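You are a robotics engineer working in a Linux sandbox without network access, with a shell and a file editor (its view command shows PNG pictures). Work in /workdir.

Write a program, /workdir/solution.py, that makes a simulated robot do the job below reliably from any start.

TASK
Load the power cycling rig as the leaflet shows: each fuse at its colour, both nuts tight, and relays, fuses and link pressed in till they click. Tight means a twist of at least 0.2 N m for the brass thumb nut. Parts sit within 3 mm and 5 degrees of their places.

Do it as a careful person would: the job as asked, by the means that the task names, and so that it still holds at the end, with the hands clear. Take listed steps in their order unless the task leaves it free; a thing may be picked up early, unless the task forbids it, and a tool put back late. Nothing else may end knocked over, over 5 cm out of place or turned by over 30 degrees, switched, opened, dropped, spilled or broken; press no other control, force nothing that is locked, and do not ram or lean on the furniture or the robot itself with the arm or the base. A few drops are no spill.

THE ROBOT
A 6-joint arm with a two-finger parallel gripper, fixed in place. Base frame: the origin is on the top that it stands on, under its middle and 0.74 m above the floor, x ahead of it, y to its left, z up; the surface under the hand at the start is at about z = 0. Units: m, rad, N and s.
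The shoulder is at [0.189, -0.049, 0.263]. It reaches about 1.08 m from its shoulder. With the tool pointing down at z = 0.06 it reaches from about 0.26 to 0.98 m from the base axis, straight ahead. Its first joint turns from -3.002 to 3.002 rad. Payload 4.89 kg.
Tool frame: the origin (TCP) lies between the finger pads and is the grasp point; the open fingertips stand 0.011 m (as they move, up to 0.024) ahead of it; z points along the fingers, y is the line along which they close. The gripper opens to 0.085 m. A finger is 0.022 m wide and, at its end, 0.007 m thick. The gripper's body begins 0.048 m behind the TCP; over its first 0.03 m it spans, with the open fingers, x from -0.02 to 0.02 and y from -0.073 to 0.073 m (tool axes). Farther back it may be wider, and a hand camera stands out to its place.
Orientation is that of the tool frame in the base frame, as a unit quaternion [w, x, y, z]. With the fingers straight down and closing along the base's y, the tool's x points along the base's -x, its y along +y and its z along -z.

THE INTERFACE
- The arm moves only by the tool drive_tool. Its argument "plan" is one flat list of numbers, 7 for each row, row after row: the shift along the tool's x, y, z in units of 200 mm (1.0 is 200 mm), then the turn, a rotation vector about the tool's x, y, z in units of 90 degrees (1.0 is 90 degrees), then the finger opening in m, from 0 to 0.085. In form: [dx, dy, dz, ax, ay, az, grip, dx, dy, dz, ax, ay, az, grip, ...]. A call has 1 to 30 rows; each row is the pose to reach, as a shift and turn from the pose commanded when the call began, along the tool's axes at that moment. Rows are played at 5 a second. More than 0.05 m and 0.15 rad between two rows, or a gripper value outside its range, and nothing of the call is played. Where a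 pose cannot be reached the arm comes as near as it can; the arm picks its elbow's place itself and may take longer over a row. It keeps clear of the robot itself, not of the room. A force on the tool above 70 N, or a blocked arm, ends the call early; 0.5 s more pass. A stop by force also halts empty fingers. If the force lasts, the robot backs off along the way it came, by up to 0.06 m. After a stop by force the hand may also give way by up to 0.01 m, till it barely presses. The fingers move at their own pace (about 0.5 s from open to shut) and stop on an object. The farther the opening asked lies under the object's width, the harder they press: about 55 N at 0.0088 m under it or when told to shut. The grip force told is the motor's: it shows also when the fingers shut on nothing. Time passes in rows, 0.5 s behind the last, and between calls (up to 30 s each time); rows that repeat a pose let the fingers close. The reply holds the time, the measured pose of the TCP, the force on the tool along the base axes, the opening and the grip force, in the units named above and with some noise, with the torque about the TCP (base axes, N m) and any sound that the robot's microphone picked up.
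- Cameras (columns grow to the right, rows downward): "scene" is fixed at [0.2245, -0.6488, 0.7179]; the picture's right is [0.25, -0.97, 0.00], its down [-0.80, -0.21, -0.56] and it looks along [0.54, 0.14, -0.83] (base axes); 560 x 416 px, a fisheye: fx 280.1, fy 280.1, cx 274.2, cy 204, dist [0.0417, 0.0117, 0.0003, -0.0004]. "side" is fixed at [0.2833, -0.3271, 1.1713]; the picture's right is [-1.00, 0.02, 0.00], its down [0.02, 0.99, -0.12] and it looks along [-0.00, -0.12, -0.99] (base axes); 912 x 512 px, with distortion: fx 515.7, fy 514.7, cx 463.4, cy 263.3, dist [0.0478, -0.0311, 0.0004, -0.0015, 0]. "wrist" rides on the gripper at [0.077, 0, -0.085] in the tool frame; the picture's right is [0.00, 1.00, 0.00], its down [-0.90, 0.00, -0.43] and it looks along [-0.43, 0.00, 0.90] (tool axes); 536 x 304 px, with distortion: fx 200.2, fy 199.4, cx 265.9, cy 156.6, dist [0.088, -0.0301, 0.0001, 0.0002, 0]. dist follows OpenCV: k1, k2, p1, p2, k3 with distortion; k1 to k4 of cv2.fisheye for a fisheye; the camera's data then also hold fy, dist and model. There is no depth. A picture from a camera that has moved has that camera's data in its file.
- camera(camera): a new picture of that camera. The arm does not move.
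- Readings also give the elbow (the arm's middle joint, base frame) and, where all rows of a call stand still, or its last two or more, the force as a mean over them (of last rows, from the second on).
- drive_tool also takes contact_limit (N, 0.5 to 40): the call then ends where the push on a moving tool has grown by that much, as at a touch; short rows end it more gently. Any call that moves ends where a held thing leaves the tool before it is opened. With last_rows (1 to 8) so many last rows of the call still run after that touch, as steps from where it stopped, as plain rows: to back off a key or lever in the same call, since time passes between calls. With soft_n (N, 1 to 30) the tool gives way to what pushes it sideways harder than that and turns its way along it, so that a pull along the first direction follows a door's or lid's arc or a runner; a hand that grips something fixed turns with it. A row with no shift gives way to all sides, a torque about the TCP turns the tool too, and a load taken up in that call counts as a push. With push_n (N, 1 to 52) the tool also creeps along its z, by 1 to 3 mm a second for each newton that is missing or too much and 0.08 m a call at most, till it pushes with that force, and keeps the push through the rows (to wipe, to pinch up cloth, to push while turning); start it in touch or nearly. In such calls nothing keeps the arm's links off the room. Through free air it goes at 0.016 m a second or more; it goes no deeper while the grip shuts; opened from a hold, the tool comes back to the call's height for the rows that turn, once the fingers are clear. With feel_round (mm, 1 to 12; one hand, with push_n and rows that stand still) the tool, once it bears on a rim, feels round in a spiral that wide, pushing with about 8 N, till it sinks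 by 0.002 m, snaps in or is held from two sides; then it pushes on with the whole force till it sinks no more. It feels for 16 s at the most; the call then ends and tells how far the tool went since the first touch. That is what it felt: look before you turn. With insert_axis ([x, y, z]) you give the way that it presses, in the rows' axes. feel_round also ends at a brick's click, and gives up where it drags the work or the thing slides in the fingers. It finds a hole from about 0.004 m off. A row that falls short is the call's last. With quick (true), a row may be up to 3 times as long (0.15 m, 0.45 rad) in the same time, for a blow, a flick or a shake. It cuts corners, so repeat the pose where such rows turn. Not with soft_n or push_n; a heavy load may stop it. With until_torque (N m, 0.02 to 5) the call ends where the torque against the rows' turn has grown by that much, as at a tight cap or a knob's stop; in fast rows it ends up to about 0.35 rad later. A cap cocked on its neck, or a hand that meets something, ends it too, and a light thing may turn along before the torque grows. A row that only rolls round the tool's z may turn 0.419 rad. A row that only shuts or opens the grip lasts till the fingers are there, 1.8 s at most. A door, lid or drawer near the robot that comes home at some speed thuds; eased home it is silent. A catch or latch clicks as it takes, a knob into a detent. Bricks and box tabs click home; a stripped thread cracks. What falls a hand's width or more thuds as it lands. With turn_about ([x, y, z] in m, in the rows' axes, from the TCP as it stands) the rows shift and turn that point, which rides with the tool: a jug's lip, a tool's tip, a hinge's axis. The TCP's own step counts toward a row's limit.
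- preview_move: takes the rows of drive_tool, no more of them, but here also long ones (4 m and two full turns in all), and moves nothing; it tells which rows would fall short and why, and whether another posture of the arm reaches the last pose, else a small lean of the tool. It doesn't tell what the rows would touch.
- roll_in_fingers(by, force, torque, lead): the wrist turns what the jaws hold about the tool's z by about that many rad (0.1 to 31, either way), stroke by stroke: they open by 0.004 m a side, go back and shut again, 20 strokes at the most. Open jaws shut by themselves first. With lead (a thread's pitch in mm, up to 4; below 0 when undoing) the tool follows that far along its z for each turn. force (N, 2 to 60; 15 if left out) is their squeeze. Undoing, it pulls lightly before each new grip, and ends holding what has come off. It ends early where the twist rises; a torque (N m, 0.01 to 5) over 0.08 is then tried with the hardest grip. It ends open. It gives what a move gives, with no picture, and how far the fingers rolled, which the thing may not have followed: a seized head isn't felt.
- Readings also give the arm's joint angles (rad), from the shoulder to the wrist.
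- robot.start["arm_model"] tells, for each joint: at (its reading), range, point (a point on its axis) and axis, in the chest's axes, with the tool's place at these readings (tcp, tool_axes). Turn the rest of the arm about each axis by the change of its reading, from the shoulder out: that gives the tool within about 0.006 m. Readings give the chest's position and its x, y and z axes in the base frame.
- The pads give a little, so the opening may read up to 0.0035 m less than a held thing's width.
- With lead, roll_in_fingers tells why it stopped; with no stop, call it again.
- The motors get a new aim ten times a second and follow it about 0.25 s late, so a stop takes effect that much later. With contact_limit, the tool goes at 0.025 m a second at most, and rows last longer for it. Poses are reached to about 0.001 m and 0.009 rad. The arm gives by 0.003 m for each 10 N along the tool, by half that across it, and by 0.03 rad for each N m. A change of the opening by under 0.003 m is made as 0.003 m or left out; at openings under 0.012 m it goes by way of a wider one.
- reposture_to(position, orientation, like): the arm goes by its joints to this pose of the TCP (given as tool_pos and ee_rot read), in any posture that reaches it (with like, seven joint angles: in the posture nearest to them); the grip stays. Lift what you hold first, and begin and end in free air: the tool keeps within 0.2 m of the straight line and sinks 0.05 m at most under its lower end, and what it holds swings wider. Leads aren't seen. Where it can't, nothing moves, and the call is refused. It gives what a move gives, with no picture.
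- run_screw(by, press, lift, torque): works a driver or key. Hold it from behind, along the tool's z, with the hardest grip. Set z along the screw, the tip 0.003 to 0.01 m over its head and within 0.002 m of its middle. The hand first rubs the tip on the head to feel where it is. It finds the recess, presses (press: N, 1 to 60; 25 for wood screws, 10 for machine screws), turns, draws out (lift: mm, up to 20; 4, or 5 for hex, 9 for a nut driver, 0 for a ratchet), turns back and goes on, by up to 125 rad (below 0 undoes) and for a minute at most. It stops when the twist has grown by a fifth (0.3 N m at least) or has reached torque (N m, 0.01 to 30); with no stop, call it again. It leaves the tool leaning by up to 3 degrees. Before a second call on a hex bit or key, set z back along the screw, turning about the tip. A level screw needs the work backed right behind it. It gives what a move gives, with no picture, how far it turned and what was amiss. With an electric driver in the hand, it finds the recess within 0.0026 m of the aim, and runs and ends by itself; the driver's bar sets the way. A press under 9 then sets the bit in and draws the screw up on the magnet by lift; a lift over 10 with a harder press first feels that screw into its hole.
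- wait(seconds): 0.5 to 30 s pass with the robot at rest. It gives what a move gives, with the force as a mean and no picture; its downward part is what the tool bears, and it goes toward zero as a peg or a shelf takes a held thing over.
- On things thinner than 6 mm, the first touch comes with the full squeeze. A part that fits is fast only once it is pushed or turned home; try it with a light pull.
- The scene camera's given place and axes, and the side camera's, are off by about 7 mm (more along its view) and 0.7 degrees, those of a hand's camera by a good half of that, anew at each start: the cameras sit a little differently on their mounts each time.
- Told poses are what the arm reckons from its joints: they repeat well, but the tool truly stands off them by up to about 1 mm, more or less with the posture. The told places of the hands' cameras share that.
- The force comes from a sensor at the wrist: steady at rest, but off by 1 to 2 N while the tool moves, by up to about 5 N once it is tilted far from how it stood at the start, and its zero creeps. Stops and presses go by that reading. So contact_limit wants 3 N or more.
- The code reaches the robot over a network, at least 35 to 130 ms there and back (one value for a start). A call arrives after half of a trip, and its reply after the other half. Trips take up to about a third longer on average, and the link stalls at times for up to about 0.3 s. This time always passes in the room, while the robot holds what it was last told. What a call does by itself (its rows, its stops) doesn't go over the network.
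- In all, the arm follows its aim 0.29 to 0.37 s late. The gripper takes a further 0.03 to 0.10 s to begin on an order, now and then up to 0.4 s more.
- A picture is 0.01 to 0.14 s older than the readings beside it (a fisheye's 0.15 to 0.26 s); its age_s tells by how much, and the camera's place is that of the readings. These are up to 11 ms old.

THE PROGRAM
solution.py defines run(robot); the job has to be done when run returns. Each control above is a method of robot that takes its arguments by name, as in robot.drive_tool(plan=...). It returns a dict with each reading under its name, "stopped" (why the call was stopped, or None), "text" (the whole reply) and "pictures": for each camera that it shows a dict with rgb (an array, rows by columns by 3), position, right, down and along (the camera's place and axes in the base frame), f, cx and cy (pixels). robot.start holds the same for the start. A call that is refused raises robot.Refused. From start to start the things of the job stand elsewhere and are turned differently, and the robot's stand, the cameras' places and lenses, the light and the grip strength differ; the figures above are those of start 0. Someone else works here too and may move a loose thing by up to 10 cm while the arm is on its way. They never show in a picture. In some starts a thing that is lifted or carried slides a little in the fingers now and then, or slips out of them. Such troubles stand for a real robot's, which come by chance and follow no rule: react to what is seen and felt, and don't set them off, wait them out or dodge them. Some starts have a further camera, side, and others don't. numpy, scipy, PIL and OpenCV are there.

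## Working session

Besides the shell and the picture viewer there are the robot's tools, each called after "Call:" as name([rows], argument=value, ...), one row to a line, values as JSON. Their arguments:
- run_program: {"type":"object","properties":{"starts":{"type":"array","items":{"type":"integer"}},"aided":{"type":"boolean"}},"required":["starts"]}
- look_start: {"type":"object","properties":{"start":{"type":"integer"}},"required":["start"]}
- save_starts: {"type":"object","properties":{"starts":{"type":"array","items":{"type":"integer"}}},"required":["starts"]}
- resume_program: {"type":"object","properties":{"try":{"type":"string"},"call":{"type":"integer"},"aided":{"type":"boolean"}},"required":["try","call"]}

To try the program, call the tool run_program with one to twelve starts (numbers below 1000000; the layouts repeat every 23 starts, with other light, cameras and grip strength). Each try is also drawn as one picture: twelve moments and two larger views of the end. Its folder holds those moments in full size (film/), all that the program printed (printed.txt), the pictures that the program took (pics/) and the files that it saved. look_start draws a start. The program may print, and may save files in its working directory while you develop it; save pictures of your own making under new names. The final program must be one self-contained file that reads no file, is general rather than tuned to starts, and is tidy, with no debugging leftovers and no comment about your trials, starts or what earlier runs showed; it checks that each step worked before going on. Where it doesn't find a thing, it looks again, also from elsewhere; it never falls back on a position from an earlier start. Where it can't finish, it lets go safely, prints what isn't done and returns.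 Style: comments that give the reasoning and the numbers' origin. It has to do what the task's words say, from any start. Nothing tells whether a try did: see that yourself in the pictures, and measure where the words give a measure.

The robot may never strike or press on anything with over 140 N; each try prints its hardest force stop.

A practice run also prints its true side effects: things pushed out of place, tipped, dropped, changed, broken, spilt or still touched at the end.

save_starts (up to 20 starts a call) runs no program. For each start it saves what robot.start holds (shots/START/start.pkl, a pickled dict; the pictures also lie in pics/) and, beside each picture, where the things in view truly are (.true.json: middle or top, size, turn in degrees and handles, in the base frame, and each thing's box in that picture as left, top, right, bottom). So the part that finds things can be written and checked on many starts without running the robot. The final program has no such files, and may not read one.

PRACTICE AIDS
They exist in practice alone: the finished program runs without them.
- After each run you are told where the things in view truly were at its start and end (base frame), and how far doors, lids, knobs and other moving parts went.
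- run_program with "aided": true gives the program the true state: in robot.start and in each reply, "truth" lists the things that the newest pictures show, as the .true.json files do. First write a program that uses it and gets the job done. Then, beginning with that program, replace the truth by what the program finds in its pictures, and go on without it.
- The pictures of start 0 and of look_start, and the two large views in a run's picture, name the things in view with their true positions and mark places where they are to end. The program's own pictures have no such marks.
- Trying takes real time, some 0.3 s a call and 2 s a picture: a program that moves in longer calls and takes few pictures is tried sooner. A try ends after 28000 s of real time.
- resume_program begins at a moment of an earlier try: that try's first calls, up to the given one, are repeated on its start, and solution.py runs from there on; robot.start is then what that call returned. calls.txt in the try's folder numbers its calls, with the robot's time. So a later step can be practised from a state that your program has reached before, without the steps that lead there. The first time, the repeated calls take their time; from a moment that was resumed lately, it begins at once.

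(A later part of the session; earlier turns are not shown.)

```bash
cd /workdir; cat src/80_job.py
```

```text
# ---------------------------------------------------------------- the job

MOST_SETBACKS, MOST_MOVES = 14, 90  # the 20 parts take some 35 moves and checks if all goes well
NUT_PITCH, NUT_TRAVEL = 1.0 * MM, 5.9 * MM  # from where the thread begins down to the bar
NUT_TWIST = 0.3  # N m; half as much again as "tight" asks for
# Where a part is aimed at each try (mm); the lead-ins catch it from about 1.5 mm off.
AIMS = ((0, 0, 0), (1, 1, 0), (-1, -1, 0), (1, -1, 0), (-1, 1, 0))


def sits(frame, place):
    """Whether a part at this pose in the rig's frame is in its place. A nut may be anywhere on its thread."""
    off, upright = frame[:3, 3] - place.frame[:3, 3], (frame @ place.kind.twins)[:, 2, 2].max()
    if place.kind is NUT:
        off[2] -= np.clip(off[2], -NUT_TRAVEL, 0)
    return np.linalg.norm(off) < 2.2 * MM and upright > np.cos(6 * DEG)


class Job:
    def __init__(self, robot):
        self.arm = Arm(robot)
        self.bench = Bench(self.arm)
        self.steps = []
        self.held = None  # the part in the fingers, in the tool's frame
        self.filled = {}  # the part in each place, by the place's name
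        self.checked = set()  # the places in which their part has been seen since
        self.tight = False
        self.setbacks = 0  # since a part last went in

    # ---- choosing

    def shaken(self, worth):
        """After setbacks the choice is partly left to chance, so that the same mistake isn't made again."""
        return worth + self.bench.random.normal(0, min(self.setbacks, 4))

    def moves_for(self, part, place):
        """The moves that bring a part nearer to its place, best first: straight there, or by way of the mat.

        Without a place it is only to be got out of the way."""
        bench, solids = self.bench, self.bench.solids(without=part)

        def helpful(move):
            return not place or any(then.grasp["worth"] > 9 for then in
                                    fitting_moves(Part(part.kind, move.goal), place, bench.rig, solids))
        if place:
            direct = fitting_moves(part, place, bench.rig, solids)
            yield from sorted(direct, key=lambda move: -self.shaken(move.grasp["worth"]))[:6]
        others = []
        for start, grasps in itertools.islice(taking_ways(part, solids, bench.random), 3):
            for spot in itertools.islice(bench.free_spots(part.frame[:3, 3], solids), 3):
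                moves = putting_moves(part.kind, start, grasps, spot, solids)
                yield from itertools.islice(filter(helpful, moves), 2)
                # What lies upside down needs two quarter turns.
                yield from [move for move in moves if move.goal[2, 2] > part.frame[2, 2] + 0.7][:1]
                others += moves[:1]
        yield from others  # in the open it can be taken in more ways

    def easiest(self, places):
        """The loose part that is best to take for one of the places. One that lies on the rig goes first."""
        def ease(part):
            place = next(place for place in places if place.kind is part.kind)
            moves = fitting_moves(part, place, self.bench.rig, self.bench.solids(without=part))
            on_rig = Solids([(self.bench.rig, BOARD)]).distance(part.frame[:3, 3] * [1, 1, 0] + UP * 0.02) < 0
            return self.shaken(moves[0].grasp["worth"] if moves else 0) + 50 * on_rig
        parts = [part for part in self.bench.loose if any(place.kind is part.kind for place in places)]
        if not parts:
            raise Trouble(f"no part was found for {places[0].name}")
        return max(parts, key=ease)

    # ---- handling

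    def take(self, part, move, views):
        """Takes a part up. False if the arm has no way there or on to where the move ends."""
        arm, bench, grasp = self.arm, self.bench, move.grasp
        tool, seat, others = move.start @ grasp["tool"], move.goal @ grasp["tool"], bench.solids(without=part)
        held = Part(part.kind, inverse(grasp["tool"]))
        onward = (shifted(tool, UP * HOVER), shifted(seat, UP * HOVER), grasp["width"], others, held.group)
        arm.grip = grasp["width"] + 2 * grasp["play"]
        if not (next(routes(*onward), None) and arm.travel(backed_off(tool), bench.solids(), then=[tool])
                and arm.way(*onward, then=[seat])):
            return False
        # A last picture tells whether it has been moved meanwhile, and sharpens its place.
        view, near = bench.painted(arm.look()), others.near(part.frame[:3, 3], 0.2)
        still = fitted_part(part.kind, part.frame, [view], near, spread=(0.3 * MM,) * 3 + (DEG,) * 3, reaches=(1.5, 1.5))
        note("pregrasp", part.merit, still.merit)
        if still.merit < 0.45:
            raise Trouble(f"the {part.kind.name} isn't where it was")
        frame = fit_edges(part.kind, part.frame, views + [view] * 2, near, reaches=(2, 1.5, 1.5))[0]
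        tool = frame @ inverse(part.frame) @ tool
        arm.slide(backed_off(tool, 0.022))
        arm.slide(tool, contact_limit=6)
        if arm.stopped and arm.tool[2, 3] > tool[2, 3] + 1.5 * MM:
            raise Trouble(f"the fingers met something beside the {part.kind.name}")
        held.frame = inverse(arm.tool) @ tool @ held.frame
        held.frame[1, 3] = inverse(grasp["tool"])[1, 3]  # the closing pads bring it to the middle
        arm.set_grip(0)
        note("grip", grasp["width"], arm.opening, arm.force)
        # The pads give by up to 3.5 mm; a part taken askew is wider than it is square.
        if not -4 * MM < arm.opening - grasp["width"] < max(1.5 * MM, 2 * grasp["play"] - 10 * MM):
            raise Trouble(f"the fingers didn't close on the {part.kind.name}")
        self.held = held
        bench.loose.remove(part)
        arm.slide(shifted(arm.tool, UP * HOVER))
        return True

    def carry_over(self, goal, height):
        """Brings the held part to a height above a goal. False if the arm has no way."""
        seat = goal @ inverse(self.held.frame)
        return self.arm.travel(shifted(seat, UP * height), self.bench.solids(), self.held.group, then=[seat])

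    def let_go(self, play):
        """Opens the fingers and draws back. Returns the part, in the base frame."""
        arm = self.arm
        part, self.held = Part(self.held.kind, arm.tool @ self.held.frame), None
        arm.set_grip(min(arm.opening + 2 * play + 1.5 * MM, FULL_OPENING))
        arm.slide(backed_off(arm.tool))
        return part

    def put_down(self, goal):
        """Sets the held part on the mat, by touch, since it may have slid in the fingers. False if there's no way."""
        if not self.carry_over(goal, 0.03):
            return False
        self.arm.slide(shifted(self.arm.tool, -UP * 0.038), contact_limit=4)
        self.bench.loose.append(self.let_go(5 * MM))
        return True

    def put_aside(self):
        """Sets the held part down on any free spot. If it sits too deep in the fingers, their tips touch first."""
        arm, kind, solids = self.arm, self.held.kind, self.bench.solids()
        for deeper, spot in itertools.product((0, 0.004, 0.008), list(self.bench.free_spots(arm.tool[:3, 3], solids))):
            held = shifted(self.held.frame, UP * deeper)
            for move in putting_moves(kind, None, np.array([(inverse(held), arm.opening, 0, 0, 0)], GRASP), spot, solids)[:4]:
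                if self.put_down(move.goal @ inverse(held) @ self.held.frame):
                    return
        raise Trouble(f"the {kind.name} can't be put down")

    def sight_rig(self, held=()):
        """A view from over the rig, which updates its pose. Where the hand hides too much, it looks from higher up."""
        arm, bench = self.arm, self.bench
        view, low = arm.look(), arm.tool
        if not (bench.follow(view) or arm.travel(shifted(low, UP * 0.05), bench.solids(), held) and bench.follow(arm.look())):
            raise Trouble("the rig isn't where it was")
        return view

    def insert(self, place, goal):
        """Lowers the held part into its place, pushes it home and lets go."""
        arm, bench, in_rig = self.arm, self.bench, inverse(self.bench.rig) @ goal
        if not self.carry_over(goal, place.depth + 0.025):
            raise Trouble(f"the arm has no way to carry the {place.kind.name}")
        for aim in np.array(AIMS) * MM:
            # One picture shows both the part in the fingers and the board, so the camera's errors cancel.
            view = self.sight_rig(self.held.group)
            held = held_part(self.held, view)
            note("hover", held.merit, (held.frame - self.held.frame)[:3, 3] / MM,
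                 rotvec_of(held.frame[:3, :3] @ self.held.frame[:3, :3].T) / DEG, keep=(self.held, held, in_rig, view))
            self.held, seat = held, bench.rig @ shifted(in_rig, aim) @ inverse(held.frame)
            if hand_clearance(seat[None], arm.opening, bench.solids(), MM)[0] < -2.5 * MM:
                raise Trouble(f"the {held.kind.name} has slid too far in the fingers")
            arm.slide(shifted(seat, UP * (place.depth + 0.008)))
            short = arm.bear_down(shifted(seat, -UP * 0.008), place.push) - seat[2, 3]
            note("pressed", short / MM, arm.heard)
            # On a rim it stays 5 mm short or more, and a plug that hasn't clicked 3 mm.
            if arm.clicked or -4 * MM < short < (1.5 if place.push == CLICKING else 3) * MM:
                self.let_go(LETTING_GO)
                self.fill(place)
                return
            arm.slide(shifted(seat, UP * (place.depth + 0.025)))
        raise Trouble(f"{place.name} doesn't go in")

    def fill(self, place):
        self.filled[place.name], self.setbacks = Part(place.kind, place.frame), 0
        self.bench.fitted.append(self.filled[place.name])

    def run_nut(self, place, height):
        """Turns a nut down until it is tight or has sunk to a height. Returns whether it is tight."""
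        arm, bench, nut = self.arm, self.bench, self.filled[place.name]
        arm.grip = NUT.size[0] + 0.010
        # The fingertips stay 4 mm above the nut's underside, clear of the bar.
        middle = nut.frame[:3, 3] + UP * (fingertip(arm.grip) - NUT.size[2] / 2 + 4 * MM)
        tools = [pose(middle, facing_down(yaw)) for yaw in np.arange(4) * 90 * DEG]
        tool = next((tool for tool in sorted(tools, key=lambda tool: abs(joints(bench.rig @ tool)[0][5]))
                     if arm.travel(shifted(bench.rig @ tool, UP * 0.03), bench.solids(), then=[bench.rig @ tool])), None)
        if tool is None:
            raise Trouble(f"the arm has no way to {place.name}")
        self.sight_rig()
        tool, seated, tight = bench.rig @ tool, place.frame[2, 3] - NUT_TRAVEL, False
        arm.slide(shifted(tool, UP * 0.02))
        arm.slide(tool, contact_limit=6)
        while not tight and nut.frame[2, 3] > height + 0.05 * MM:
            rolled, tight = arm.roll(min(12, 2 * np.pi * (nut.frame[2, 3] - height) / NUT_PITCH))
            sunk = UP * NUT_PITCH * max(rolled, 0.1) / (2 * np.pi)
            tool = shifted(tool, -sunk * (nut.frame[2, 3] > seated))
            nut.frame = shifted(nut.frame, -sunk)
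            note("rolled", rolled, tight, nut.frame[2, 3] / MM, (arm.tool - tool)[:3, 3] / MM, arm.stopped, arm.heard)
            arm.slide(pose(tool[:3, 3], turn(swing(arm.tool[:3, 2], -UP)) @ arm.tool[:3, :3]))
        arm.slide(shifted(arm.tool, UP * HOVER))
        return tight

    def tighten(self, first, second):
        """One nut alone would lever the bar's other end up, so the first waits just above the bar for the second."""
        seated = first.frame[2, 3] - NUT_TRAVEL
        self.checked -= {first.name, second.name}
        self.run_nut(first, seated + 0.8 * MM)
        for place in (second, first, second):
            if not self.run_nut(place, seated - 3 * MM):
                raise Trouble(f"{place.name} turns without getting tight")
        self.tight = True

    # ---- the steps

    def move(self, part, place, views):
        """Makes the best move that the arm can for a part. False if there's none."""
        move = next((move for move in self.moves_for(part, place) if self.take(part, move, views)), None)
        if move is None:
            return False
        note("move", move.place and move.place.name, move.grasp["worth"], lean_of(move.start @ move.grasp["tool"]) / DEG,
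             lean_of(move.goal @ move.grasp["tool"]) / DEG)
        if move.place:
            self.insert(place, move.goal)
        elif not self.put_down(move.goal):
            self.put_aside()
        return True

    def advance(self, places):
        """One move towards filling one of the places."""
        bench = self.bench
        part, views = bench.look_closely(self.easiest(places))
        note("close", part.kind.name, part.merit, apply(inverse(bench.rig), part.frame[:3, 3]) / MM,
             angle_between(part.frame[:3, 2], UP) / DEG, keep=(part, views))
        places = [place for place in places if place.kind is part.kind]
        for place in places:
            if sits(inverse(bench.rig) @ part.frame, place):
                bench.loose.remove(part)
                self.fill(place)
                self.confirm(place, part)
                return
        if self.move(part, places[0], views):
            return
        # It is hemmed in, so a neighbour has to go first.
        gaps = {other: Solids([other.group]).distance(part.frame[:3, 3]) for other in bench.loose if other is not part}
        for other in sorted(gaps, key=gaps.get)[:3]:
            if gaps[other] < 0.06 and other in bench.loose:
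                other, views = bench.look_closely(other)
                if self.move(other, None, views):
                    return
        raise Trouble(f"the hand can't take the {part.kind.name}")

    def confirm(self, place, seen):
        """Notes that a part was seen in its place, and for a nut how far down its thread."""
        self.checked.add(place.name)
        if place.kind is NUT:
            rise = (seen.frame - self.bench.rig @ place.frame)[2, 3]
            self.filled[place.name].frame = shifted(place.frame, UP * rise)
            if self.tight and rise > 2 * MM - NUT_TRAVEL:
                self.tight = False
                raise Trouble(f"{place.name} isn't down on the bar")

    def inspect(self, places):
        """Looks at the parts in some places from three sides. One that isn't seen there counts as loose again."""
        bench = self.bench
        for _ in range(2):
            views = bench.views_round(np.concatenate([apply(bench.rig @ place.frame, place.kind.corners) for place in places]))
            any(bench.follow(view) for view in views)
            for place in places:
                part, frame = self.filled[place.name], bench.rig @ place.frame
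                guesses = [shifted(frame, UP * rise * MM) for rise in ((1, -1.5, -4, -6) if place.kind is NUT else (0, 3, 6))]
                seen = best_fit(part.kind, guesses + [frame @ pose(rotation=UPSIDE_DOWN)], views, bench.solids(without=part))
                note("inspect", place.name, seen.merit, (seen.frame - frame)[:3, 3] / MM,
                     angle_between(seen.frame[:3, 2], UP) / DEG, keep=(seen, views))
                if seen.merit > 0.45 and sits(inverse(bench.rig) @ seen.frame, place):
                    self.confirm(place, seen)
            places = [place for place in places if place.name not in self.checked]
            if not places:
                return
        for place in places:
            bench.fitted.remove(self.filled.pop(place.name))
            self.tight &= place.kind is not NUT
        raise Trouble(f"{places[0].name} isn't in its place")

    def free_hand(self):
        """Gets the hand empty and clear."""
        arm = self.arm
        if arm.empty:
            self.held = None
        if not self.held and arm.grip == 0:
            arm.set_grip(min(arm.opening + 0.008, FULL_OPENING))
        if arm.tool[2, 3] < 0.125:
            arm.slide(raised(arm.tool, min(0.13 - arm.tool[2, 3], 0.07)))
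        if self.held:
            self.put_aside()

    def go_on(self):
        """Does the next thing that the leaflet asks for. False if there's nothing left."""
        for places in self.steps:
            empty = [place for place in places if place.name not in self.filled]
            unseen = [place for place in places if place.name in self.filled and place.name not in self.checked]
            if unseen and (self.setbacks or not empty):
                self.inspect(unseen)
            elif empty:
                self.advance(empty)
            elif places[0].kind is NUT and not self.tight:
                self.tighten(*places)
            else:
                continue
            return True
        return False

    def work(self):
        """Works through the steps. After any setback it empties the hand and looks at everything afresh."""
        setbacks, fresh = 0, False
        for _ in range(MOST_MOVES):
            try:
                if not fresh:
                    self.free_hand()
                    self.bench.look_round()
                    self.steps, fresh = leaflet_steps(self.bench.colours), True
                if not self.go_on():
                    return
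            except (Trouble, self.arm.robot.Refused) as trouble:
                print(f"Setback: {trouble}.")
                note("TROUBLE", str(trouble), self.arm.stopped)
                setbacks, self.setbacks, fresh = setbacks + 1, self.setbacks + 1, False
                if setbacks > MOST_SETBACKS:
                    return
                # Until the bar holds them, the heat sinks are easily knocked off.
                if all(part.kind is not BAR for part in self.bench.fitted):
                    self.checked -= {name for name, part in self.filled.items() if part.kind is SINK}

    def finish(self):
        """Leaves the hand empty and clear. If no free spot can be reached, a held part is set down where it is."""
        for last_resort in (False, False, True):
            try:
                if last_resort and self.held:
                    self.arm.slide(shifted(self.arm.tool, -UP * self.arm.tool[2, 3]), contact_limit=4)
                    self.let_go(LETTING_GO)
                return self.free_hand()
            except (Trouble, self.arm.robot.Refused) as trouble:
                print(f"Setback: {trouble}.")

    def left_undone(self):
        undone = [place.name for places in self.steps for place in places if place.name not in self.checked]
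        return undone + ["tightening the nuts"] * (not self.tight) if self.steps else ["everything"]


def run(robot):
    job = Job(robot)
    job.work()
    job.finish()
    undone = job.left_undone()
    print("Not done: " + ", ".join(undone) + "." if undone else "The rig is loaded.")
```

```bash
cd /workdir; cat src/70_bench.py
```

```text
# ---------------------------------------------------------------- what is known about the bench

# Wide views from above everything on the table (x, y of the TCP), the front right first.
OVERVIEWS = [(0.40, -0.46), (0.62, -0.46), (0.10, -0.65), (0.55, -0.10), (0.50, 0.30)]
OVERVIEW_HEIGHT = 0.35
# Two rows of views, 0.23 m up, show each spot on and round the mat four times or more: x, yaw, pitch, ys.
# The second pair of rows is for looking again from elsewhere.
SURVEYS = [[(0.0, 180, 12, np.linspace(0.32, -0.32, 5)), (0.21, 180, 25, np.linspace(-0.38, 0.38, 6))],
           [(-0.02, 90, 15, np.linspace(0.44, -0.36, 7)), (0.17, 270, 15, np.linspace(-0.44, 0.36, 7))]]
# Fits of parts that are there have a merit of 0.7 to 1.2, those of ghosts stay under 0.55.
LEAST_MERIT, SURE_MERIT = 0.6, 0.9


def tool_for_camera(position, rotation):
    return pose(position - rotation @ CAMERA[:3, 3], rotation)


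class Bench:
    """Where the mat, the rig and the parts are, kept up by looking."""

    def __init__(self, arm):
        self.arm, self.mat, self.rig = arm, None, None
        self.surveys, self.colours = 0, None  # the colours are those of the channels' dots
        self.loose, self.fitted = [], []  # the first in the base frame, the second in the rig's
        self.random = np.random.default_rng(0)

    def fixtures(self):
        return [(self.mat, GROUND), (self.mat, HOLDERS), (self.mat @ LEAFLET_FOOT, LEAFLET), (pose(), ROBOT_STAND),
                (self.rig, BOARD + POCKETS + STUDS + SOCKETS)]

    def solids(self, without=None):
        return Solids(self.fixtures() + [part.group for part in self.loose if part is not without]
                      + [(self.rig @ part.frame, part.kind.boxes) for part in self.fitted if part is not without])

    def painted(self, view):
        view.maps = paint_maps(view, self.mat, self.rig)
        return view

    def ground_grid(self, middle, half_x, half_y):
        """Points 4 mm apart on the table, the mat or the board round a spot."""
        grid = plane_grid(pose(middle * [1, 1, 0], self.mat[:3, :3]), np.arange(-half_x, half_x, 0.004),
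                          np.arange(-half_y, half_y, 0.004), 0)
        for top, solid in ((MAT_TOP, (self.mat, GROUND)), (BOARD_TOP, (self.rig, BOARD))):
            grid[Solids([solid]).distance(grid * [1, 1, 0] + UP * (top - MM)) < 0, 2] = top
        return grid

    def parts_in(self, views, grid):
        """The loose parts that the views show over a grid, the surest first."""
        ground = Solids([(self.mat, GROUND), (self.rig, BOARD)])
        fixed = Solids(self.fixtures() + [(self.rig @ part.frame, part.kind.boxes) for part in self.fitted])
        taken = [(self.rig @ part.frame, part.kind.boxes) for part in self.fitted]
        missing = collections.Counter(KIT) - collections.Counter(part.kind for part in self.fitted)
        fits = []
        for kind, count in missing.items():
            # White also shows on the fuses' blades and in glare, so it gets more tries.
            last = len(fits) + count + (12 if "white" == kind.paints[0] else 4)
            for spot in spots_of(kind.paints[0], views, grid):
                showing = views_of_spot(views, spot + 0.01 * UP)
                sure = Solids(taken + [part.group for part in fits if part.merit > SURE_MERIT])
                if (len(fits) < last and len(showing) > 1
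                        and sure.distance(spot + UP * np.array([[0.006], [0.014], [0.024]])).min() > 2 * MM):
                    near = fixed.near(spot, 0.2)
                    fits.append(best_fit(kind, search_pose(kind, spot, showing, ground, self.random), showing, near))
        parts = []
        for part in sorted(fits, key=lambda part: -part.merit):
            rests = Solids(self.fixtures() + taken).clearance(part.frame[None], part.kind.boxes, 0.01)[0] < 0.006
            if part.merit > LEAST_MERIT and missing[part.kind] and rests and not part.overlaps(taken):
                parts.append(part)
                taken.append(part.group)
                missing[part.kind] -= 1
        return parts

    def look_from(self, tool):
        """A view from this pose or, drawn towards the middle of the arm's range, from near it. None if neither works."""
        inwards = unit(tool[:3, 3] * [1, 1, 0]) * np.sign(0.5 - np.hypot(*tool[:2, 3]))
        nearby = [shifted(tool, inwards * far) for far in np.arange(0, 0.3, 0.03)]
        for tool in [tool for tool in nearby if joint_room(tool) > 0.08][:3]:
            if self.arm.travel(tool, self.solids()):
                return self.arm.look()
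        return None

    def overview(self, x, y):
        """The board's rough pose from a wide view. One cut off by the picture's edge is looked at again from above."""
        arm = self.arm
        table = Solids([(pose([0, 0, OVERVIEW_HEIGHT - 0.07]), GROUND[:1])])  # all that may stand on it
        arm.slide(shifted(arm.tool, UP * max(0, OVERVIEW_HEIGHT - arm.tool[2, 3])), 0.045)
        for _ in range(3):
            if not arm.travel(pose([x, y, OVERVIEW_HEIGHT], facing_down(np.pi, 20 * DEG)), table):
                return None
            view = arm.look()
            board = find_board(view)
            if board is None or sample(view.free, view.project(apply(board, corners_of(BOARD[0])))).all():
                return board
            x, y = board[:2, 3] + [0.1, 0]
        return None

    def find_rig(self):
        """Fits the rig's place and the camera's mount to views from four sides; returns those views.

        It is looked for where it last was, and then from above."""
        first, last = self.mat is None, self.rig
        for rough in itertools.chain([last], (self.overview(x, y) for x, y in OVERVIEWS)):
            if rough is None:
                continue
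            self.rig, self.mat = rough, rough if first else self.mat
            middle = apply(rough, [0.01, 0, BOARD_TOP])
            pan = joints(pose(middle + 0.1 * UP, facing_down(np.pi)))[0][0]
            views = []
            for yaw, pitch, roll in np.array([(315, 5, 15), (225, -12, 0), (135, 25, -15), (45, -5, 0)]) * DEG:
                rotation = facing_down(pan + yaw, pitch, roll)
                sight = rotation @ CAMERA[:3, :3] @ unit(np.array([0, -0.25, 1]))  # above the fingers in the picture
                views.append(self.look_from(tool_for_camera(middle - 0.18 * sight, rotation)))
            views = [view for view in views if view]
            rig = calibrate(self.arm.camera, views, rough) if len(views) > 2 else None
            if rig is not None:
                self.rig, self.mat = rig, rig if first else self.mat
                return views
        self.rig, self.mat = last, None if first else self.mat
        raise Trouble("the rig wasn't found")

    def look_round(self):
        """Finds the rig, and the loose parts on it, on the mat and on the table round that. Each time it looks wider."""
        self.arm.grip = FULL_OPENING
        close, wider = self.find_rig(), min(self.surveys, 4) * 0.02
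        wide = [self.look_from(tool_for_camera(apply(self.mat, [x, y * (1 + 2 * wider), 0.23 + wider / 2]),
                                               self.mat[:3, :3] @ facing_down(yaw * DEG, pitch * DEG)))
                for x, yaw, pitch, ys in SURVEYS[self.surveys % 2] for y in ys]
        views = close + [view for view in wide if view]
        self.rig = refine_mount(self.arm.camera, views, self.rig)
        if not self.surveys:
            self.mat, self.arm.camera.white = self.rig, mat_colour(views[len(close):], self.rig)
            self.colours = dot_colours(close, self.rig)
        self.surveys += 1
        grid = self.ground_grid(apply(self.mat, [0.07, 0, 0]), 0.2 + 1.5 * wider, 0.52 + 1.5 * wider)
        self.loose = self.parts_in([self.painted(view) for view in views], grid)
        note("survey", len(self.loose), len(self.fitted), keep=views)

    def follow(self, view):
        """Updates the rig's pose from a view. False if too little of it shows."""
        rig = follow_rig(view, self.rig)
        note("follow", None if rig is None else (inverse(self.rig) @ rig)[:3, 3] / MM)
        self.rig = self.rig if rig is None else rig
        return rig is not None

    def views_round(self, points, count=3):
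        """Close views of some points, from directions well apart. The poses are the best of many drawn by chance."""
        solids, middle, drawn = self.solids(), points.mean(0), 800
        self.arm.grip = FULL_OPENING
        rotations = np.array([facing_down(*angles) for angles in
                              self.random.uniform([0, -30, -25], [360, 40, 25], (drawn, 3)) * DEG])
        # The points' middle is to show in the picture's upper half, clear of the fingers.
        in_camera = self.random.uniform([-0.4, -0.5, 1], [0.4, 0, 1], (drawn, 3))
        sights = np.einsum("nij,nj->ni", rotations @ CAMERA[:3, :3], unit(in_camera))
        distances = self.random.uniform(0.14, 0.32, drawn)
        eyes = middle - sights * distances[:, None]
        tools = np.array([tool_for_camera(*placed) for placed in zip(eyes, rotations)])
        right, down, along = np.einsum("nji,npj->inp", rotations @ CAMERA[:3, :3], points - eyes[:, None])
        zenith = angle_between(sights, -UP)
        good = ((np.abs(right) < 1.1 * along) & (down > -0.65 * along) & (down < 0.15 * along)).all(1)
        good &= (joint_room(tools) > 0.12) & (zenith < 55 * DEG)
        good[good] = hand_clearance(tools[good], FULL_OPENING, solids, 0.05) > 0.045
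        fixed = Solids(self.fixtures()).near(middle, 0.2)
        top = np.r_[middle[:2], points[:, 2].max()]
        good[good] = [not fixed.hide(top[None], eye)[0] for eye in eyes[good]]
        views, spread = [], np.full(drawn, 50 * DEG)
        for _ in range(3 * count):
            way = np.abs(joints(tools)[0] - joints(self.arm.tool)[0]).max(1)
            worth = spread - np.abs(zenith - 32 * DEG) / 2 - 3 * distances - 0.05 * way
            best = np.where(good, worth, -np.inf).argmax()
            if len(views) == count or not good[best]:
                break
            if self.arm.travel(tools[best], solids):
                views.append(self.painted(self.arm.look()))
                spread = np.minimum(spread, angle_between(sights, sights[best]))
            good &= np.linalg.norm(tools - tools[best], axis=(1, 2)) > 0.5
        if len(views) < 2:
            raise Trouble("the hand can't get a close view")
        return views

    def take_in(self, found, views):
        """Adds newly seen parts to the known ones. Of two in one spot, that stays which suits these views better."""
        for new in found:
            rivals = [old for old in self.loose if old.overlaps([new.group])]
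            near = Solids(self.fixtures()).near(new.frame[:3, 3], 0.2)
            # A part that shows only in part is better fitted from where it was known to be.
            again = [fitted_part(old.kind, old.frame, views, near) for old in rivals]
            best = max(again + [new], key=lambda part: part.merit - 0.05 * (part is new))
            self.loose = [old for old in self.loose if old not in rivals or not old.overlaps([best.group])] + [best]

    def look_closely(self, part):
        """A part as it lies now, and the views that show it."""
        for _ in range(3):
            spot, views = part.frame[:3, 3], self.views_round(apply(part.frame, part.kind.corners))
            self.loose = [other for other in self.loose if other is not part]
            for half in (0.05, 0.14):  # someone may have moved it by 0.1 m
                found = self.parts_in(views, self.ground_grid(spot, half, half))
                self.take_in(found, views)
                same = [new for new in found if new.kind is part.kind and new in self.loose]
                if same:
                    break
            else:
                break
            part = min(same, key=lambda new: np.linalg.norm(new.frame[:3, 3] - spot))
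            if np.linalg.norm(part.frame[:3, 3] - spot) < 0.025:
                return part, views
        raise Trouble(f"the {part.kind.name} isn't where it was")

    def free_spots(self, near, solids):
        """Spots on the mat with room round them and in easy reach, apart from each other, the nearer ones first."""
        spots = plane_grid(self.mat, np.arange(-80, 165, 15) * MM, np.arange(-345, 346, 15) * MM, MAT_TOP).reshape(-1, 3)
        others = Solids([group for group in solids.groups if group[1] is not GROUND])
        worth = (np.minimum(others.distance(spots + 0.01 * UP), 0.055) - 0.08 * np.linalg.norm(spots - near, axis=1)
                 - 0.5 * np.maximum(np.abs(np.linalg.norm((spots - SHOULDER)[:, :2], axis=1) - 0.6) - 0.22, 0))
        for _ in range(4):
            spot = spots[worth.argmax()]
            yield spot
            worth[np.linalg.norm(spots - spot, axis=1) < 0.08] = -1
```

```bash
cd /workdir; cat src/00_head.py src/05_solid.py src/10_model.py src/15_parts.py
```

```text
"""Load the power cycling rig as its leaflet shows."""
import collections
import functools
import itertools

import cv2
import numpy as np
from scipy.optimize import least_squares
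from scipy.spatial.transform import Rotation

MM = 0.001
DEG = np.pi / 180
UP = np.array([0.0, 0.0, 1.0])


# ---------------------------------------------------------------- poses (4 x 4)

def pose(position=(0, 0, 0), rotation=None):
    out = np.eye(4)
    out[:3, 3] = position
    if rotation is not None:
        out[:3, :3] = rotation
    return out


def turn(rotvec):
    return cv2.Rodrigues(np.asarray(rotvec, float))[0]


def rotvec_of(rotation):
    return Rotation.from_matrix(rotation).as_rotvec()


def yawed(angle):
    return turn(UP * angle)


def inverse(frame):
    return pose(-frame[:3, :3].T @ frame[:3, 3], frame[:3, :3].T)


def apply(frame, points):
    return np.asarray(points) @ frame[:3, :3].T + frame[:3, 3]


def shifted(frame, shift):
    """The frame moved by a shift given in the base axes."""
    return pose(frame[:3, 3] + shift, frame[:3, :3])


def nudged(frame, step):
    """The frame moved by a shift and a rotation vector given in its own axes."""
    return frame @ pose(step[:3], turn(step[3:]))


def unit(vectors):
    return vectors / np.maximum(np.linalg.norm(vectors, axis=-1, keepdims=True), 1e-12)


def angle_between(a, b):
    return np.arccos(np.clip(np.sum(unit(a) * unit(b), axis=-1), -1, 1))


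def swing(a, b):
    """Rotation vector of the shortest turn from direction a to direction b."""
    return unit(np.cross(a, b)) * angle_between(a, b)


def facing_down(yaw, pitch=0.0, roll=0.0):
    """Tool axes with the camera's side towards `yaw`; a positive pitch raises the camera."""
    return yawed(yaw) @ np.diag([1.0, -1.0, -1.0]) @ turn([0, pitch, 0]) @ turn([roll, 0, 0])
# ---------------------------------------------------------------- solids

def block(size, centre=(0, 0, 0)):
    """Low and high corner (m) of a box given in millimetres."""
    return (np.array(centre) + np.outer([-0.5, 0.5], size)) * MM


def corners_of(box):
    return np.array(list(itertools.product(*np.transpose(box))))


def separation(offsets, axes, own, other):
    """Gaps between pairs of boxes, by separating axes. The second box's offset and axes are in the first's frame."""
    spans = np.abs(axes)
    gaps = [np.abs(offsets) - own - np.einsum("nij,nj->ni", spans, other),
            np.abs(np.einsum("ni,nij->nj", offsets, axes)) - other - np.einsum("ni,nij->nj", own, spans)]
    for i, a, b in ((0, 1, 2), (1, 2, 0), (2, 0, 1)):
        gap = (np.abs(offsets[:, b, None] * axes[:, a] - offsets[:, a, None] * axes[:, b])
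               - own[:, a, None] * spans[:, b] - own[:, b, None] * spans[:, a]
               - other[:, [1, 2, 0]] * spans[:, i, [2, 0, 1]] - other[:, [2, 0, 1]] * spans[:, i, [1, 2, 0]])
        sine = np.sqrt(np.maximum(1 - axes[:, i] ** 2, 1e-6))
        gaps.append(np.where(sine > 0.05, gap / sine, -1))  # parallel edges give no axis
    return np.max(gaps, (0, 2), initial=-1)


class Solids:
    """A set of turned boxes, made from (frame, boxes in that frame) pairs."""

    def __init__(self, groups=()):
        self.groups = list(groups)
        rows = [(apply(frame, np.mean(box, 0)), frame[:3, :3], (box[1] - box[0]) / 2)
                for frame, boxes in self.groups for box in boxes]
        self.centres, self.axes, self.halves = (np.array([row[k] for row in rows], np.float32).reshape(shape)
                                                for k, shape in enumerate([(-1, 3), (-1, 3, 3), (-1, 3)]))

    def near(self, point, radius):
        """Only the boxes within a radius of a point."""
        keep = self.gaps(np.reshape(point, (1, 3)))[0] < radius
        out = Solids()
        out.centres, out.axes, out.halves = self.centres[keep], self.axes[keep], self.halves[keep]
        return out

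    def local(self, points):
        turned = np.asarray(points, np.float32) @ self.axes.transpose(1, 0, 2).reshape(3, -1)
        return turned.reshape(len(points), len(self.axes), 3) - np.einsum("bi,bij->bj", self.centres, self.axes)

    def gaps(self, points):
        """Signed distance of each point from each box."""
        x, y, z = np.moveaxis(np.abs(self.local(points)) - self.halves, -1, 0)
        outside = np.sqrt(np.maximum(x, 0) ** 2 + np.maximum(y, 0) ** 2 + np.maximum(z, 0) ** 2)
        return outside + np.minimum(np.maximum(np.maximum(x, y), z), 0)

    def distance(self, points):
        return self.gaps(points.reshape(-1, 3)).min(1, initial=1.0).reshape(points.shape[:-1])

    def clearance(self, frames, boxes, cap):
        """For boxes placed at each of the frames, their least gap to these solids; gaps over `cap` read as `cap`."""
        boxes = np.asarray(boxes, np.float32)
        halves = (boxes[:, 1] - boxes[:, 0]) / 2
        centres = np.einsum("fij,bj->fbi", frames[:, :3, :3], boxes.mean(1)) + frames[:, None, :3, 3]
        rough = self.gaps(centres.reshape(-1, 3)).reshape(len(frames), len(boxes), len(self.axes))
        frame, box, solid = np.nonzero(rough < np.linalg.norm(halves, axis=1)[:, None] + cap)
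        turned = self.axes[solid].transpose(0, 2, 1)
        gaps = separation(np.einsum("nij,nj->ni", turned, centres[frame, box] - self.centres[solid]),
                          turned @ frames[frame, :3, :3], self.halves[solid], halves[box])
        out = np.full(len(frames), float(cap))
        np.minimum.at(out, frame, gaps)
        return out

    def hide(self, points, eye):
        """Which points have a box between them and the eye."""
        start = self.local(points + unit(eye - points) * 0.4 * MM)
        way = self.local(eye[None]) - start
        way[way == 0] = 1e-9
        halves = np.copysign(self.halves - 0.05 * MM, way)
        enter, leave = ((-halves - start) / way).max(-1), ((halves - start) / way).min(-1)
        return ((enter < leave) & (leave > 0) & (enter < 1)).any(1)


def spread_over(low, high, pitch):
    """Middles of the cells, about `pitch` long, that fill an interval."""
    count = max(1, int(round((high - low) / pitch)))
    return low + (np.arange(count) + 0.5) * (high - low) / count


def box_faces(box, pitch):
    """Rows of point, normal and area over a box's faces."""
    for axis, side in itertools.product(range(3), (0, 1)):
        lines = [[box[side][k]] if k == axis else spread_over(box[0][k], box[1][k], pitch) for k in range(3)]
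        points = list(itertools.product(*lines))
        for point in points:
            yield (*point, *np.eye(3)[axis] * (2 * side - 1), np.prod(np.delete(box[1] - box[0], axis)) / len(points))


def box_edges(box, pitch):
    """Rows of point, direction and the two faces' normals along a box's edges."""
    for axis, first, second in itertools.product(range(3), (0, 1), (0, 1)):
        a, b = (axis + 1) % 3, (axis + 2) % 3
        if box[1][axis] - box[0][axis] > 3 * MM:
            for along in spread_over(box[0][axis] + 0.5 * MM, box[1][axis] - 0.5 * MM, pitch):
                point = np.roll([along, box[first][a], box[second][b]], axis)
                yield (*point, *np.eye(3)[axis], *np.eye(3)[a] * (2 * first - 1), *np.eye(3)[b] * (2 * second - 1))


def ring_edges(centre, radius, up):
    """The same rows for the rim of a round face that looks up (1) or down (-1)."""
    for angle in spread_over(0, 2 * np.pi, min(2 * MM / radius, 0.3)):
        out = np.array([np.cos(angle), np.sin(angle), 0])
        yield (*(centre + radius * out), *np.cross(UP, out), *UP * up, *out * (radius > 4 * MM))


def disc_faces(radius, bottom, top, pitch):
    """Rows of point, normal and area over a disc with a small hole."""
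    for ring in spread_over(3.5 * MM, radius, pitch / 1.5).tolist() + [radius]:
        angles = spread_over(0, 2 * np.pi, pitch / ring)
        for angle, side in itertools.product(angles, (-1, 1)):
            out = np.array([np.cos(angle), np.sin(angle), 0])
            arc = 2 * np.pi * ring / len(angles)
            middle, half = ring * out + UP * (bottom + top) / 2, (top - bottom) / 2
            if ring < radius:
                yield (*(middle + UP * side * half), *UP * side, arc * pitch / 1.5)
            else:
                yield (*(middle + UP * side * half / 2), *out, arc * half)
# ---------------------------------------------------------------- the hand

PAD_HALF_WIDTH, PAD_LENGTH, FULL_OPENING = 0.011, 0.0375, 0.085


def fingertip(opening):
    """How far the fingertips stand ahead of the TCP: 11 mm open, 24 mm shut, on the links' arc."""
    return np.sqrt(0.0575 ** 2 - (opening / 2 - 0.0057) ** 2) - 0.033


def hand_boxes(opening):
    """Low and high corners of the fingers' links and the palm in the tool frame, the two pads first."""
    inner, tip = opening / 2 / MM, fingertip(opening) / MM
    side = [((-11, inner, tip - 37.5), (11, inner + 7, tip)),
            ((-8, inner + 7, tip - 44), (8, inner + 13, tip - 6)),
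            ((-14, inner, tip - 56), (14, inner + 15, tip - 38)),
            ((-14, inner + 15, tip - 58), (14, inner + 34, tip - 44)),
            ((-20, min(inner, 20), -70), (20, inner + 20, tip - 48)),
            ((-14, inner + 20, -90), (14, inner / 3 + 62, tip - 56))]
    boxes = [np.sort(np.array(box) * [1, sign, 1], 0) for box in side for sign in (1, -1)]
    return np.array(boxes + [((-20, -32, -70), (20, 32, -48))]) * MM


# Behind the palm: the gripper's body, the box on its back, the camera with its arm, and the wrist.
BACK_OF_HAND = np.array([((-38, -38, -150), (38, 38, -70)), ((-60, -19, -125), (-35, 19, -85)),
                         ((63, -16, -120), (103, 16, -80)), ((35, -16, -150), (90, 16, -115)),
                         ((-45, -45, -300), (45, 45, -150))]) * MM


# ---------------------------------------------------------------- the rig and its mat

# All measured in the hand camera's pictures. The rig frame lies on the table under the board's middle,
# x towards the fuses, y along the channels. The mat's frame is the rig's as first seen.
BOARD_TOP, MAT_TOP = 0.0316, 0.008
CHANNELS = np.array([-84, -28, 28, 84])  # mm
POCKET_X, RELAY_X, FUSE_X, STUD_Y = -46, 6, 50, 126  # mm
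HOLDER_YS = (178, 234, 290, 346)  # mm
VIAS = np.array([(x, y + side, 31.6) for y in CHANNELS for side in (-22, 22) for x in range(-18, 37, 6)]) * MM
COLOUR_DOTS = np.array([(68, y - 12, 31.6) for y in CHANNELS]) * MM

BOARD = [block((154, 274, 23.6), (0, 0, 19.8))]
POCKETS = ([block((27, 41, 4), (POCKET_X, y, 33.6)) for y in CHANNELS]
           + [block((34, 3.5, 23), (POCKET_X, y + end, 43.2)) for y in CHANNELS for end in (-22.25, 22.25)]
           + [block((3.5, 10.5, 23), (POCKET_X + side, y + end, 43.2))
              for y in CHANNELS for end in (-18.75, 18.75) for side in (-15.25, 15.25)])
STUDS = [block((6, 6, 61), (POCKET_X, y, 62.1)) for y in (-STUD_Y, STUD_Y)]
SOCKETS = ([block((19, 25, 8), (RELAY_X, y, 35.6)) for y in CHANNELS]
           + [block((11, 34, 12), (FUSE_X, y, 37.6)) for y in CHANNELS] + [block((35, 17, 8), (30, 126, 35.6))])
HOLDERS = ([block((19, 25, 9), (100, y, 12.5)) for y in HOLDER_YS]
           + [block((9.5, 34, 13), (155.6, y, 14.5)) for y in HOLDER_YS]
           + [block((35, 17, 10), (173.3, 0, 13))] + [block((30, 9, 8), (120, y, 12)) for y in (-84, 84)])
GROUND = [block((3000, 3000, 100), (0, 0, -50)), block((316, 760, 58), (36, 0, -21))]  # table and mat
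# The leaflet leans back behind the mat; this slab is steeper, wider and nearer than it stands.
LEAFLET_FOOT = pose([-0.132, 0, 0], turn([0, -25 * DEG, 0]))
LEAFLET = [block((100, 600, 300), (-50, 0, 150))]
ROBOT_STAND = [block((300, 400, 94), (-5, 0, 47))]  # in the base frame, with the margin that the robot keeps itself
# As high as a loose part can stand. The hand travels above it, so a part that was moved unseen isn't struck.
BLANKET = [block((3000, 3000, 88))]
# ---------------------------------------------------------------- the loose parts

def sphere_points(count):
    """Evenly spread directions."""
    k = np.arange(count) + 0.5
    z, angle = 1 - 2 * k / count, k * np.pi * (3 - np.sqrt(5))
    return np.column_stack([np.sqrt(1 - z * z) * np.cos(angle), np.sqrt(1 - z * z) * np.sin(angle), z])


SIGHTS = sphere_points(600)
# The ways to lie on a face. Every part is the same turned half round, so four of the six are enough.
LYING = UPRIGHT, FLAT, ON_END, UPSIDE_DOWN = [turn(np.array(rotvec) * 90 * DEG)
                                              for rotvec in ((0, 0, 0), (1, 0, 0), (0, 1, 0), (2, 0, 0))]
HOLE_RADIUS = 3.6 * MM
ROUNDING = 0.3 * MM  # edges are rounded, so they show this far inside the boxes


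class Kind:
    """A part's shape and paints. In its frame x is its width, y its thickness, and z points up once it is fitted."""

    spins = np.array([pose()])  # frames that give other grasps on the same shape

    def __init__(self, name, pieces, rests, pitch=3 * MM, details=None, holes=()):
        """`pieces` are (box, paint) pairs, the main paint first; `rests` are the ways it may be put down.

        `details` are finer boxes for its edges, and `holes` the places (mm) along x where a stud goes through."""
        self.name, self.boxes, self.rests = name, [box for box, _ in pieces], rests
        # The turns that leave it as it was: half round, and upside down too if it is all of a piece.
        flips = [UPRIGHT, UPSIDE_DOWN] if len(pieces) == 1 else [UPRIGHT]
        self.twins = np.array([pose(rotation=yawed(yaw) @ flip) for yaw in (0, np.pi) for flip in flips])
        self.paints = list(dict.fromkeys(paint for _, paint in pieces))
        self.corners = np.concatenate([corners_of(box) for box in self.boxes])
        self.size = np.ptp(self.corners, axis=0)
        self.middle = max(self.boxes, key=lambda box: np.prod(box[1] - box[0])).mean(0)  # of its body
        edges, self.core = self.outline(details or self.boxes)
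        self.edges = np.array(edges + [edge for x in holes for side in (-1, 1) for edge in
                                       ring_edges(np.array([x * MM, 0, side * self.size[2] / 2]), HOLE_RADIUS, side)])
        # The points on the outside, with the area that each shows towards each of the SIGHTS.
        faces, solid = self.faces(pieces, pitch)
        faces = faces[solid.distance(faces[:, :3] + faces[:, 3:6] * 0.1 * MM) > 0]
        self.points, self.paint = faces[:, :3], faces[:, 7].astype(int)
        self.shown = np.array([faces[:, 6] * np.maximum(faces[:, 3:6] @ sight, 0) * ~solid.hide(self.points, sight)
                               for sight in SIGHTS], np.float32)

    def outline(self, boxes):
        """Rows along its edges, and the solid that hides some of them."""
        seen = [box + [[ROUNDING], [-ROUNDING]] for box in boxes]
        return [edge for box in seen for edge in box_edges(box, 2 * MM)], Solids([(pose(), seen)])

    def faces(self, pieces, pitch):
        """Rows over its faces, each with its paint, and the solid that hides some of them."""
        rows = [(*face, self.paints.index(paint)) for box, paint in pieces for face in box_faces(box, pitch)]
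        return np.array(rows), Solids([(pose(), self.boxes)])

    @functools.lru_cache(None)
    def contacts(self, axis, side):
        """Points, one to the square millimetre, that a flat pad meets at the low (0) or high (1) end of an axis."""
        end = (side - 0.5) * self.size[axis]
        return np.array([point for box in self.boxes if abs(box[side][axis] - end) < 0.1 * MM for point in
                         itertools.product(*[[0] if k == axis else spread_over(*box[:, k], MM) for k in range(3)])])


class Disc(Kind):
    """A round part with a hole and a boss under it; its boxes enclose the two."""

    spins = np.array([pose(rotation=yawed(yaw * DEG)) for yaw in (0, 30, 60)])

    def outline(self, boxes):
        (low, high), (boss, _) = [box + [[ROUNDING], [-ROUNDING]] for box in boxes]
        rims = [(high[2], high[0], 1), (low[2], high[0], -1), (boss[2], -boss[0], -1)]
        spoke = [np.array([low, high]) * [0.96, 0.26, 1]]  # six of them fill the disc
        return ([edge for height, radius, up in rims for edge in ring_edges(UP * height, radius, up)],
                Solids([(pose(rotation=yawed(yaw * DEG)), spoke) for yaw in range(0, 180, 30)]))

    def faces(self, pieces, pitch):
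        rows = [(*face, 0) for (low, high), _ in pieces for face in disc_faces(high[0], low[2], high[2], pitch)]
        return np.array(rows), self.core

    def contacts(self, axis, side):
        points = super().contacts(axis, side)
        return points if axis == 2 else points[np.abs(points[:, 1 - axis]) < 3 * MM]


def fuse_kind(colour):
    return Kind(colour + " fuse", [(block((29, 9, 21), (0, 0, 5.5)), colour)]
                + [(block((8, 1.4, 11), (x, 0, -10.5)), "white") for x in (-8, 8)], [FLAT])


MODULE = Kind("module", [(block((39, 25, 1), (0, 0, 6.5)), "orange"), (block((40, 26, 13), (0, 0, -0.5)), "black")],
              [UPRIGHT, FLAT, ON_END], 4 * MM)
SINK = Kind("heat sink", [(block((40, 26, 21), (0, 0, 0.5)), "blue"), (block((40, 26, 1), (0, 0, -10.5)), "pink")],
            [UPRIGHT, FLAT, ON_END], 4 * MM, [block((40.8, 26.6, 5), (0, 0, -8.5))]
            + [block((2.8, 26.6, 17.3), (x, 0, 2.65)) for x in np.linspace(-19, 19, 9)])
BAR = Kind("clamp bar", [(block((274, 18, 10)), "white")], [UPRIGHT], 6 * MM, holes=(-STUD_Y, STUD_Y))
NUT = Disc("nut", [(block((26, 26, 11), (0, 0, 1.5)), "yellow"), (block((11, 11, 3), (0, 0, -5.5)), "yellow")],
           [UPRIGHT, FLAT], holes=(0,))
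RELAY = Kind("relay", [(block((23, 16, 25), (0, 0, 3.5)), "white"), (block((14, 8, 7), (0, 0, -12.5)), "black")],
             [FLAT, ON_END])
LINK = Kind("link", [(block((34, 16, 22), (0, 0, 3.5)), "purple"), (block((26, 8.5, 7), (0, 0, -11)), "black")],
            [FLAT, ON_END])
FUSES = {colour: fuse_kind(colour) for colour in ("orange", "yellow", "red", "green")}
KIT = [MODULE] * 4 + [SINK] * 4 + [BAR] + [NUT] * 2 + [RELAY] * 4 + list(FUSES.values()) + [LINK]


class Part:
    def __init__(self, kind, frame, merit=1.0):
        self.kind, self.frame, self.merit = kind, frame, merit

    @property
    def group(self):
        return self.frame, self.kind.boxes

    def overlaps(self, groups):
        return Solids(groups).clearance(self.frame[None], self.kind.boxes, 0)[0] < -4 * MM


# Where a part goes in the rig's frame, how far it sinks from the rim to its seat, the push (N) that seats it,
# and how far the hand may lean there. Plugs mostly lie flat, so the hand leans both to take and to fit them.
Place = collections.namedtuple("Place", "name kind frame depth push steepest")
CLICKING = 56  # N; push fits take up to 45, and friction adds to that


def leaflet_steps(colours):
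    """The leaflet's steps in their order, each a list of places; `colours` are those of the channels' dots."""
    def place(name, kind, position, depth, push, steepest, yaw=90):
        return Place(name, kind, pose(np.array(position) * MM, yawed(yaw * DEG)), depth * MM, push, steepest * DEG)

    channels = [(f"channel {k + 1}'s ", y, FUSES[colours[k]]) for k, y in enumerate(CHANNELS)]
    return [[place(name + "module", MODULE, (POCKET_X, y, 42.6), 19, 12, 16) for name, y, _ in channels],
            [place(name + "heat sink", SINK, (POCKET_X, y, 60.6), 5, 12, 16) for name, y, _ in channels],
            [place("the clamp bar", BAR, (POCKET_X, 0, 76.6), 21, 15, 26)],
            [place(f"nut {k + 1}", NUT, (POCKET_X, y, 94.5), 5, 10, 1) for k, y in enumerate((-STUD_Y, STUD_Y))],
            [place(name + "relay", RELAY, (RELAY_X, y, 49.6), 6, CLICKING, 66) for name, y, _ in channels],
            [place(name + fuse.name, fuse, (FUSE_X, y, 49.6), 10, CLICKING, 66) for name, y, fuse in channels],
            [place("the link", LINK, (30, 126, 48.1), 6, CLICKING, 66, yaw=0)]]
```

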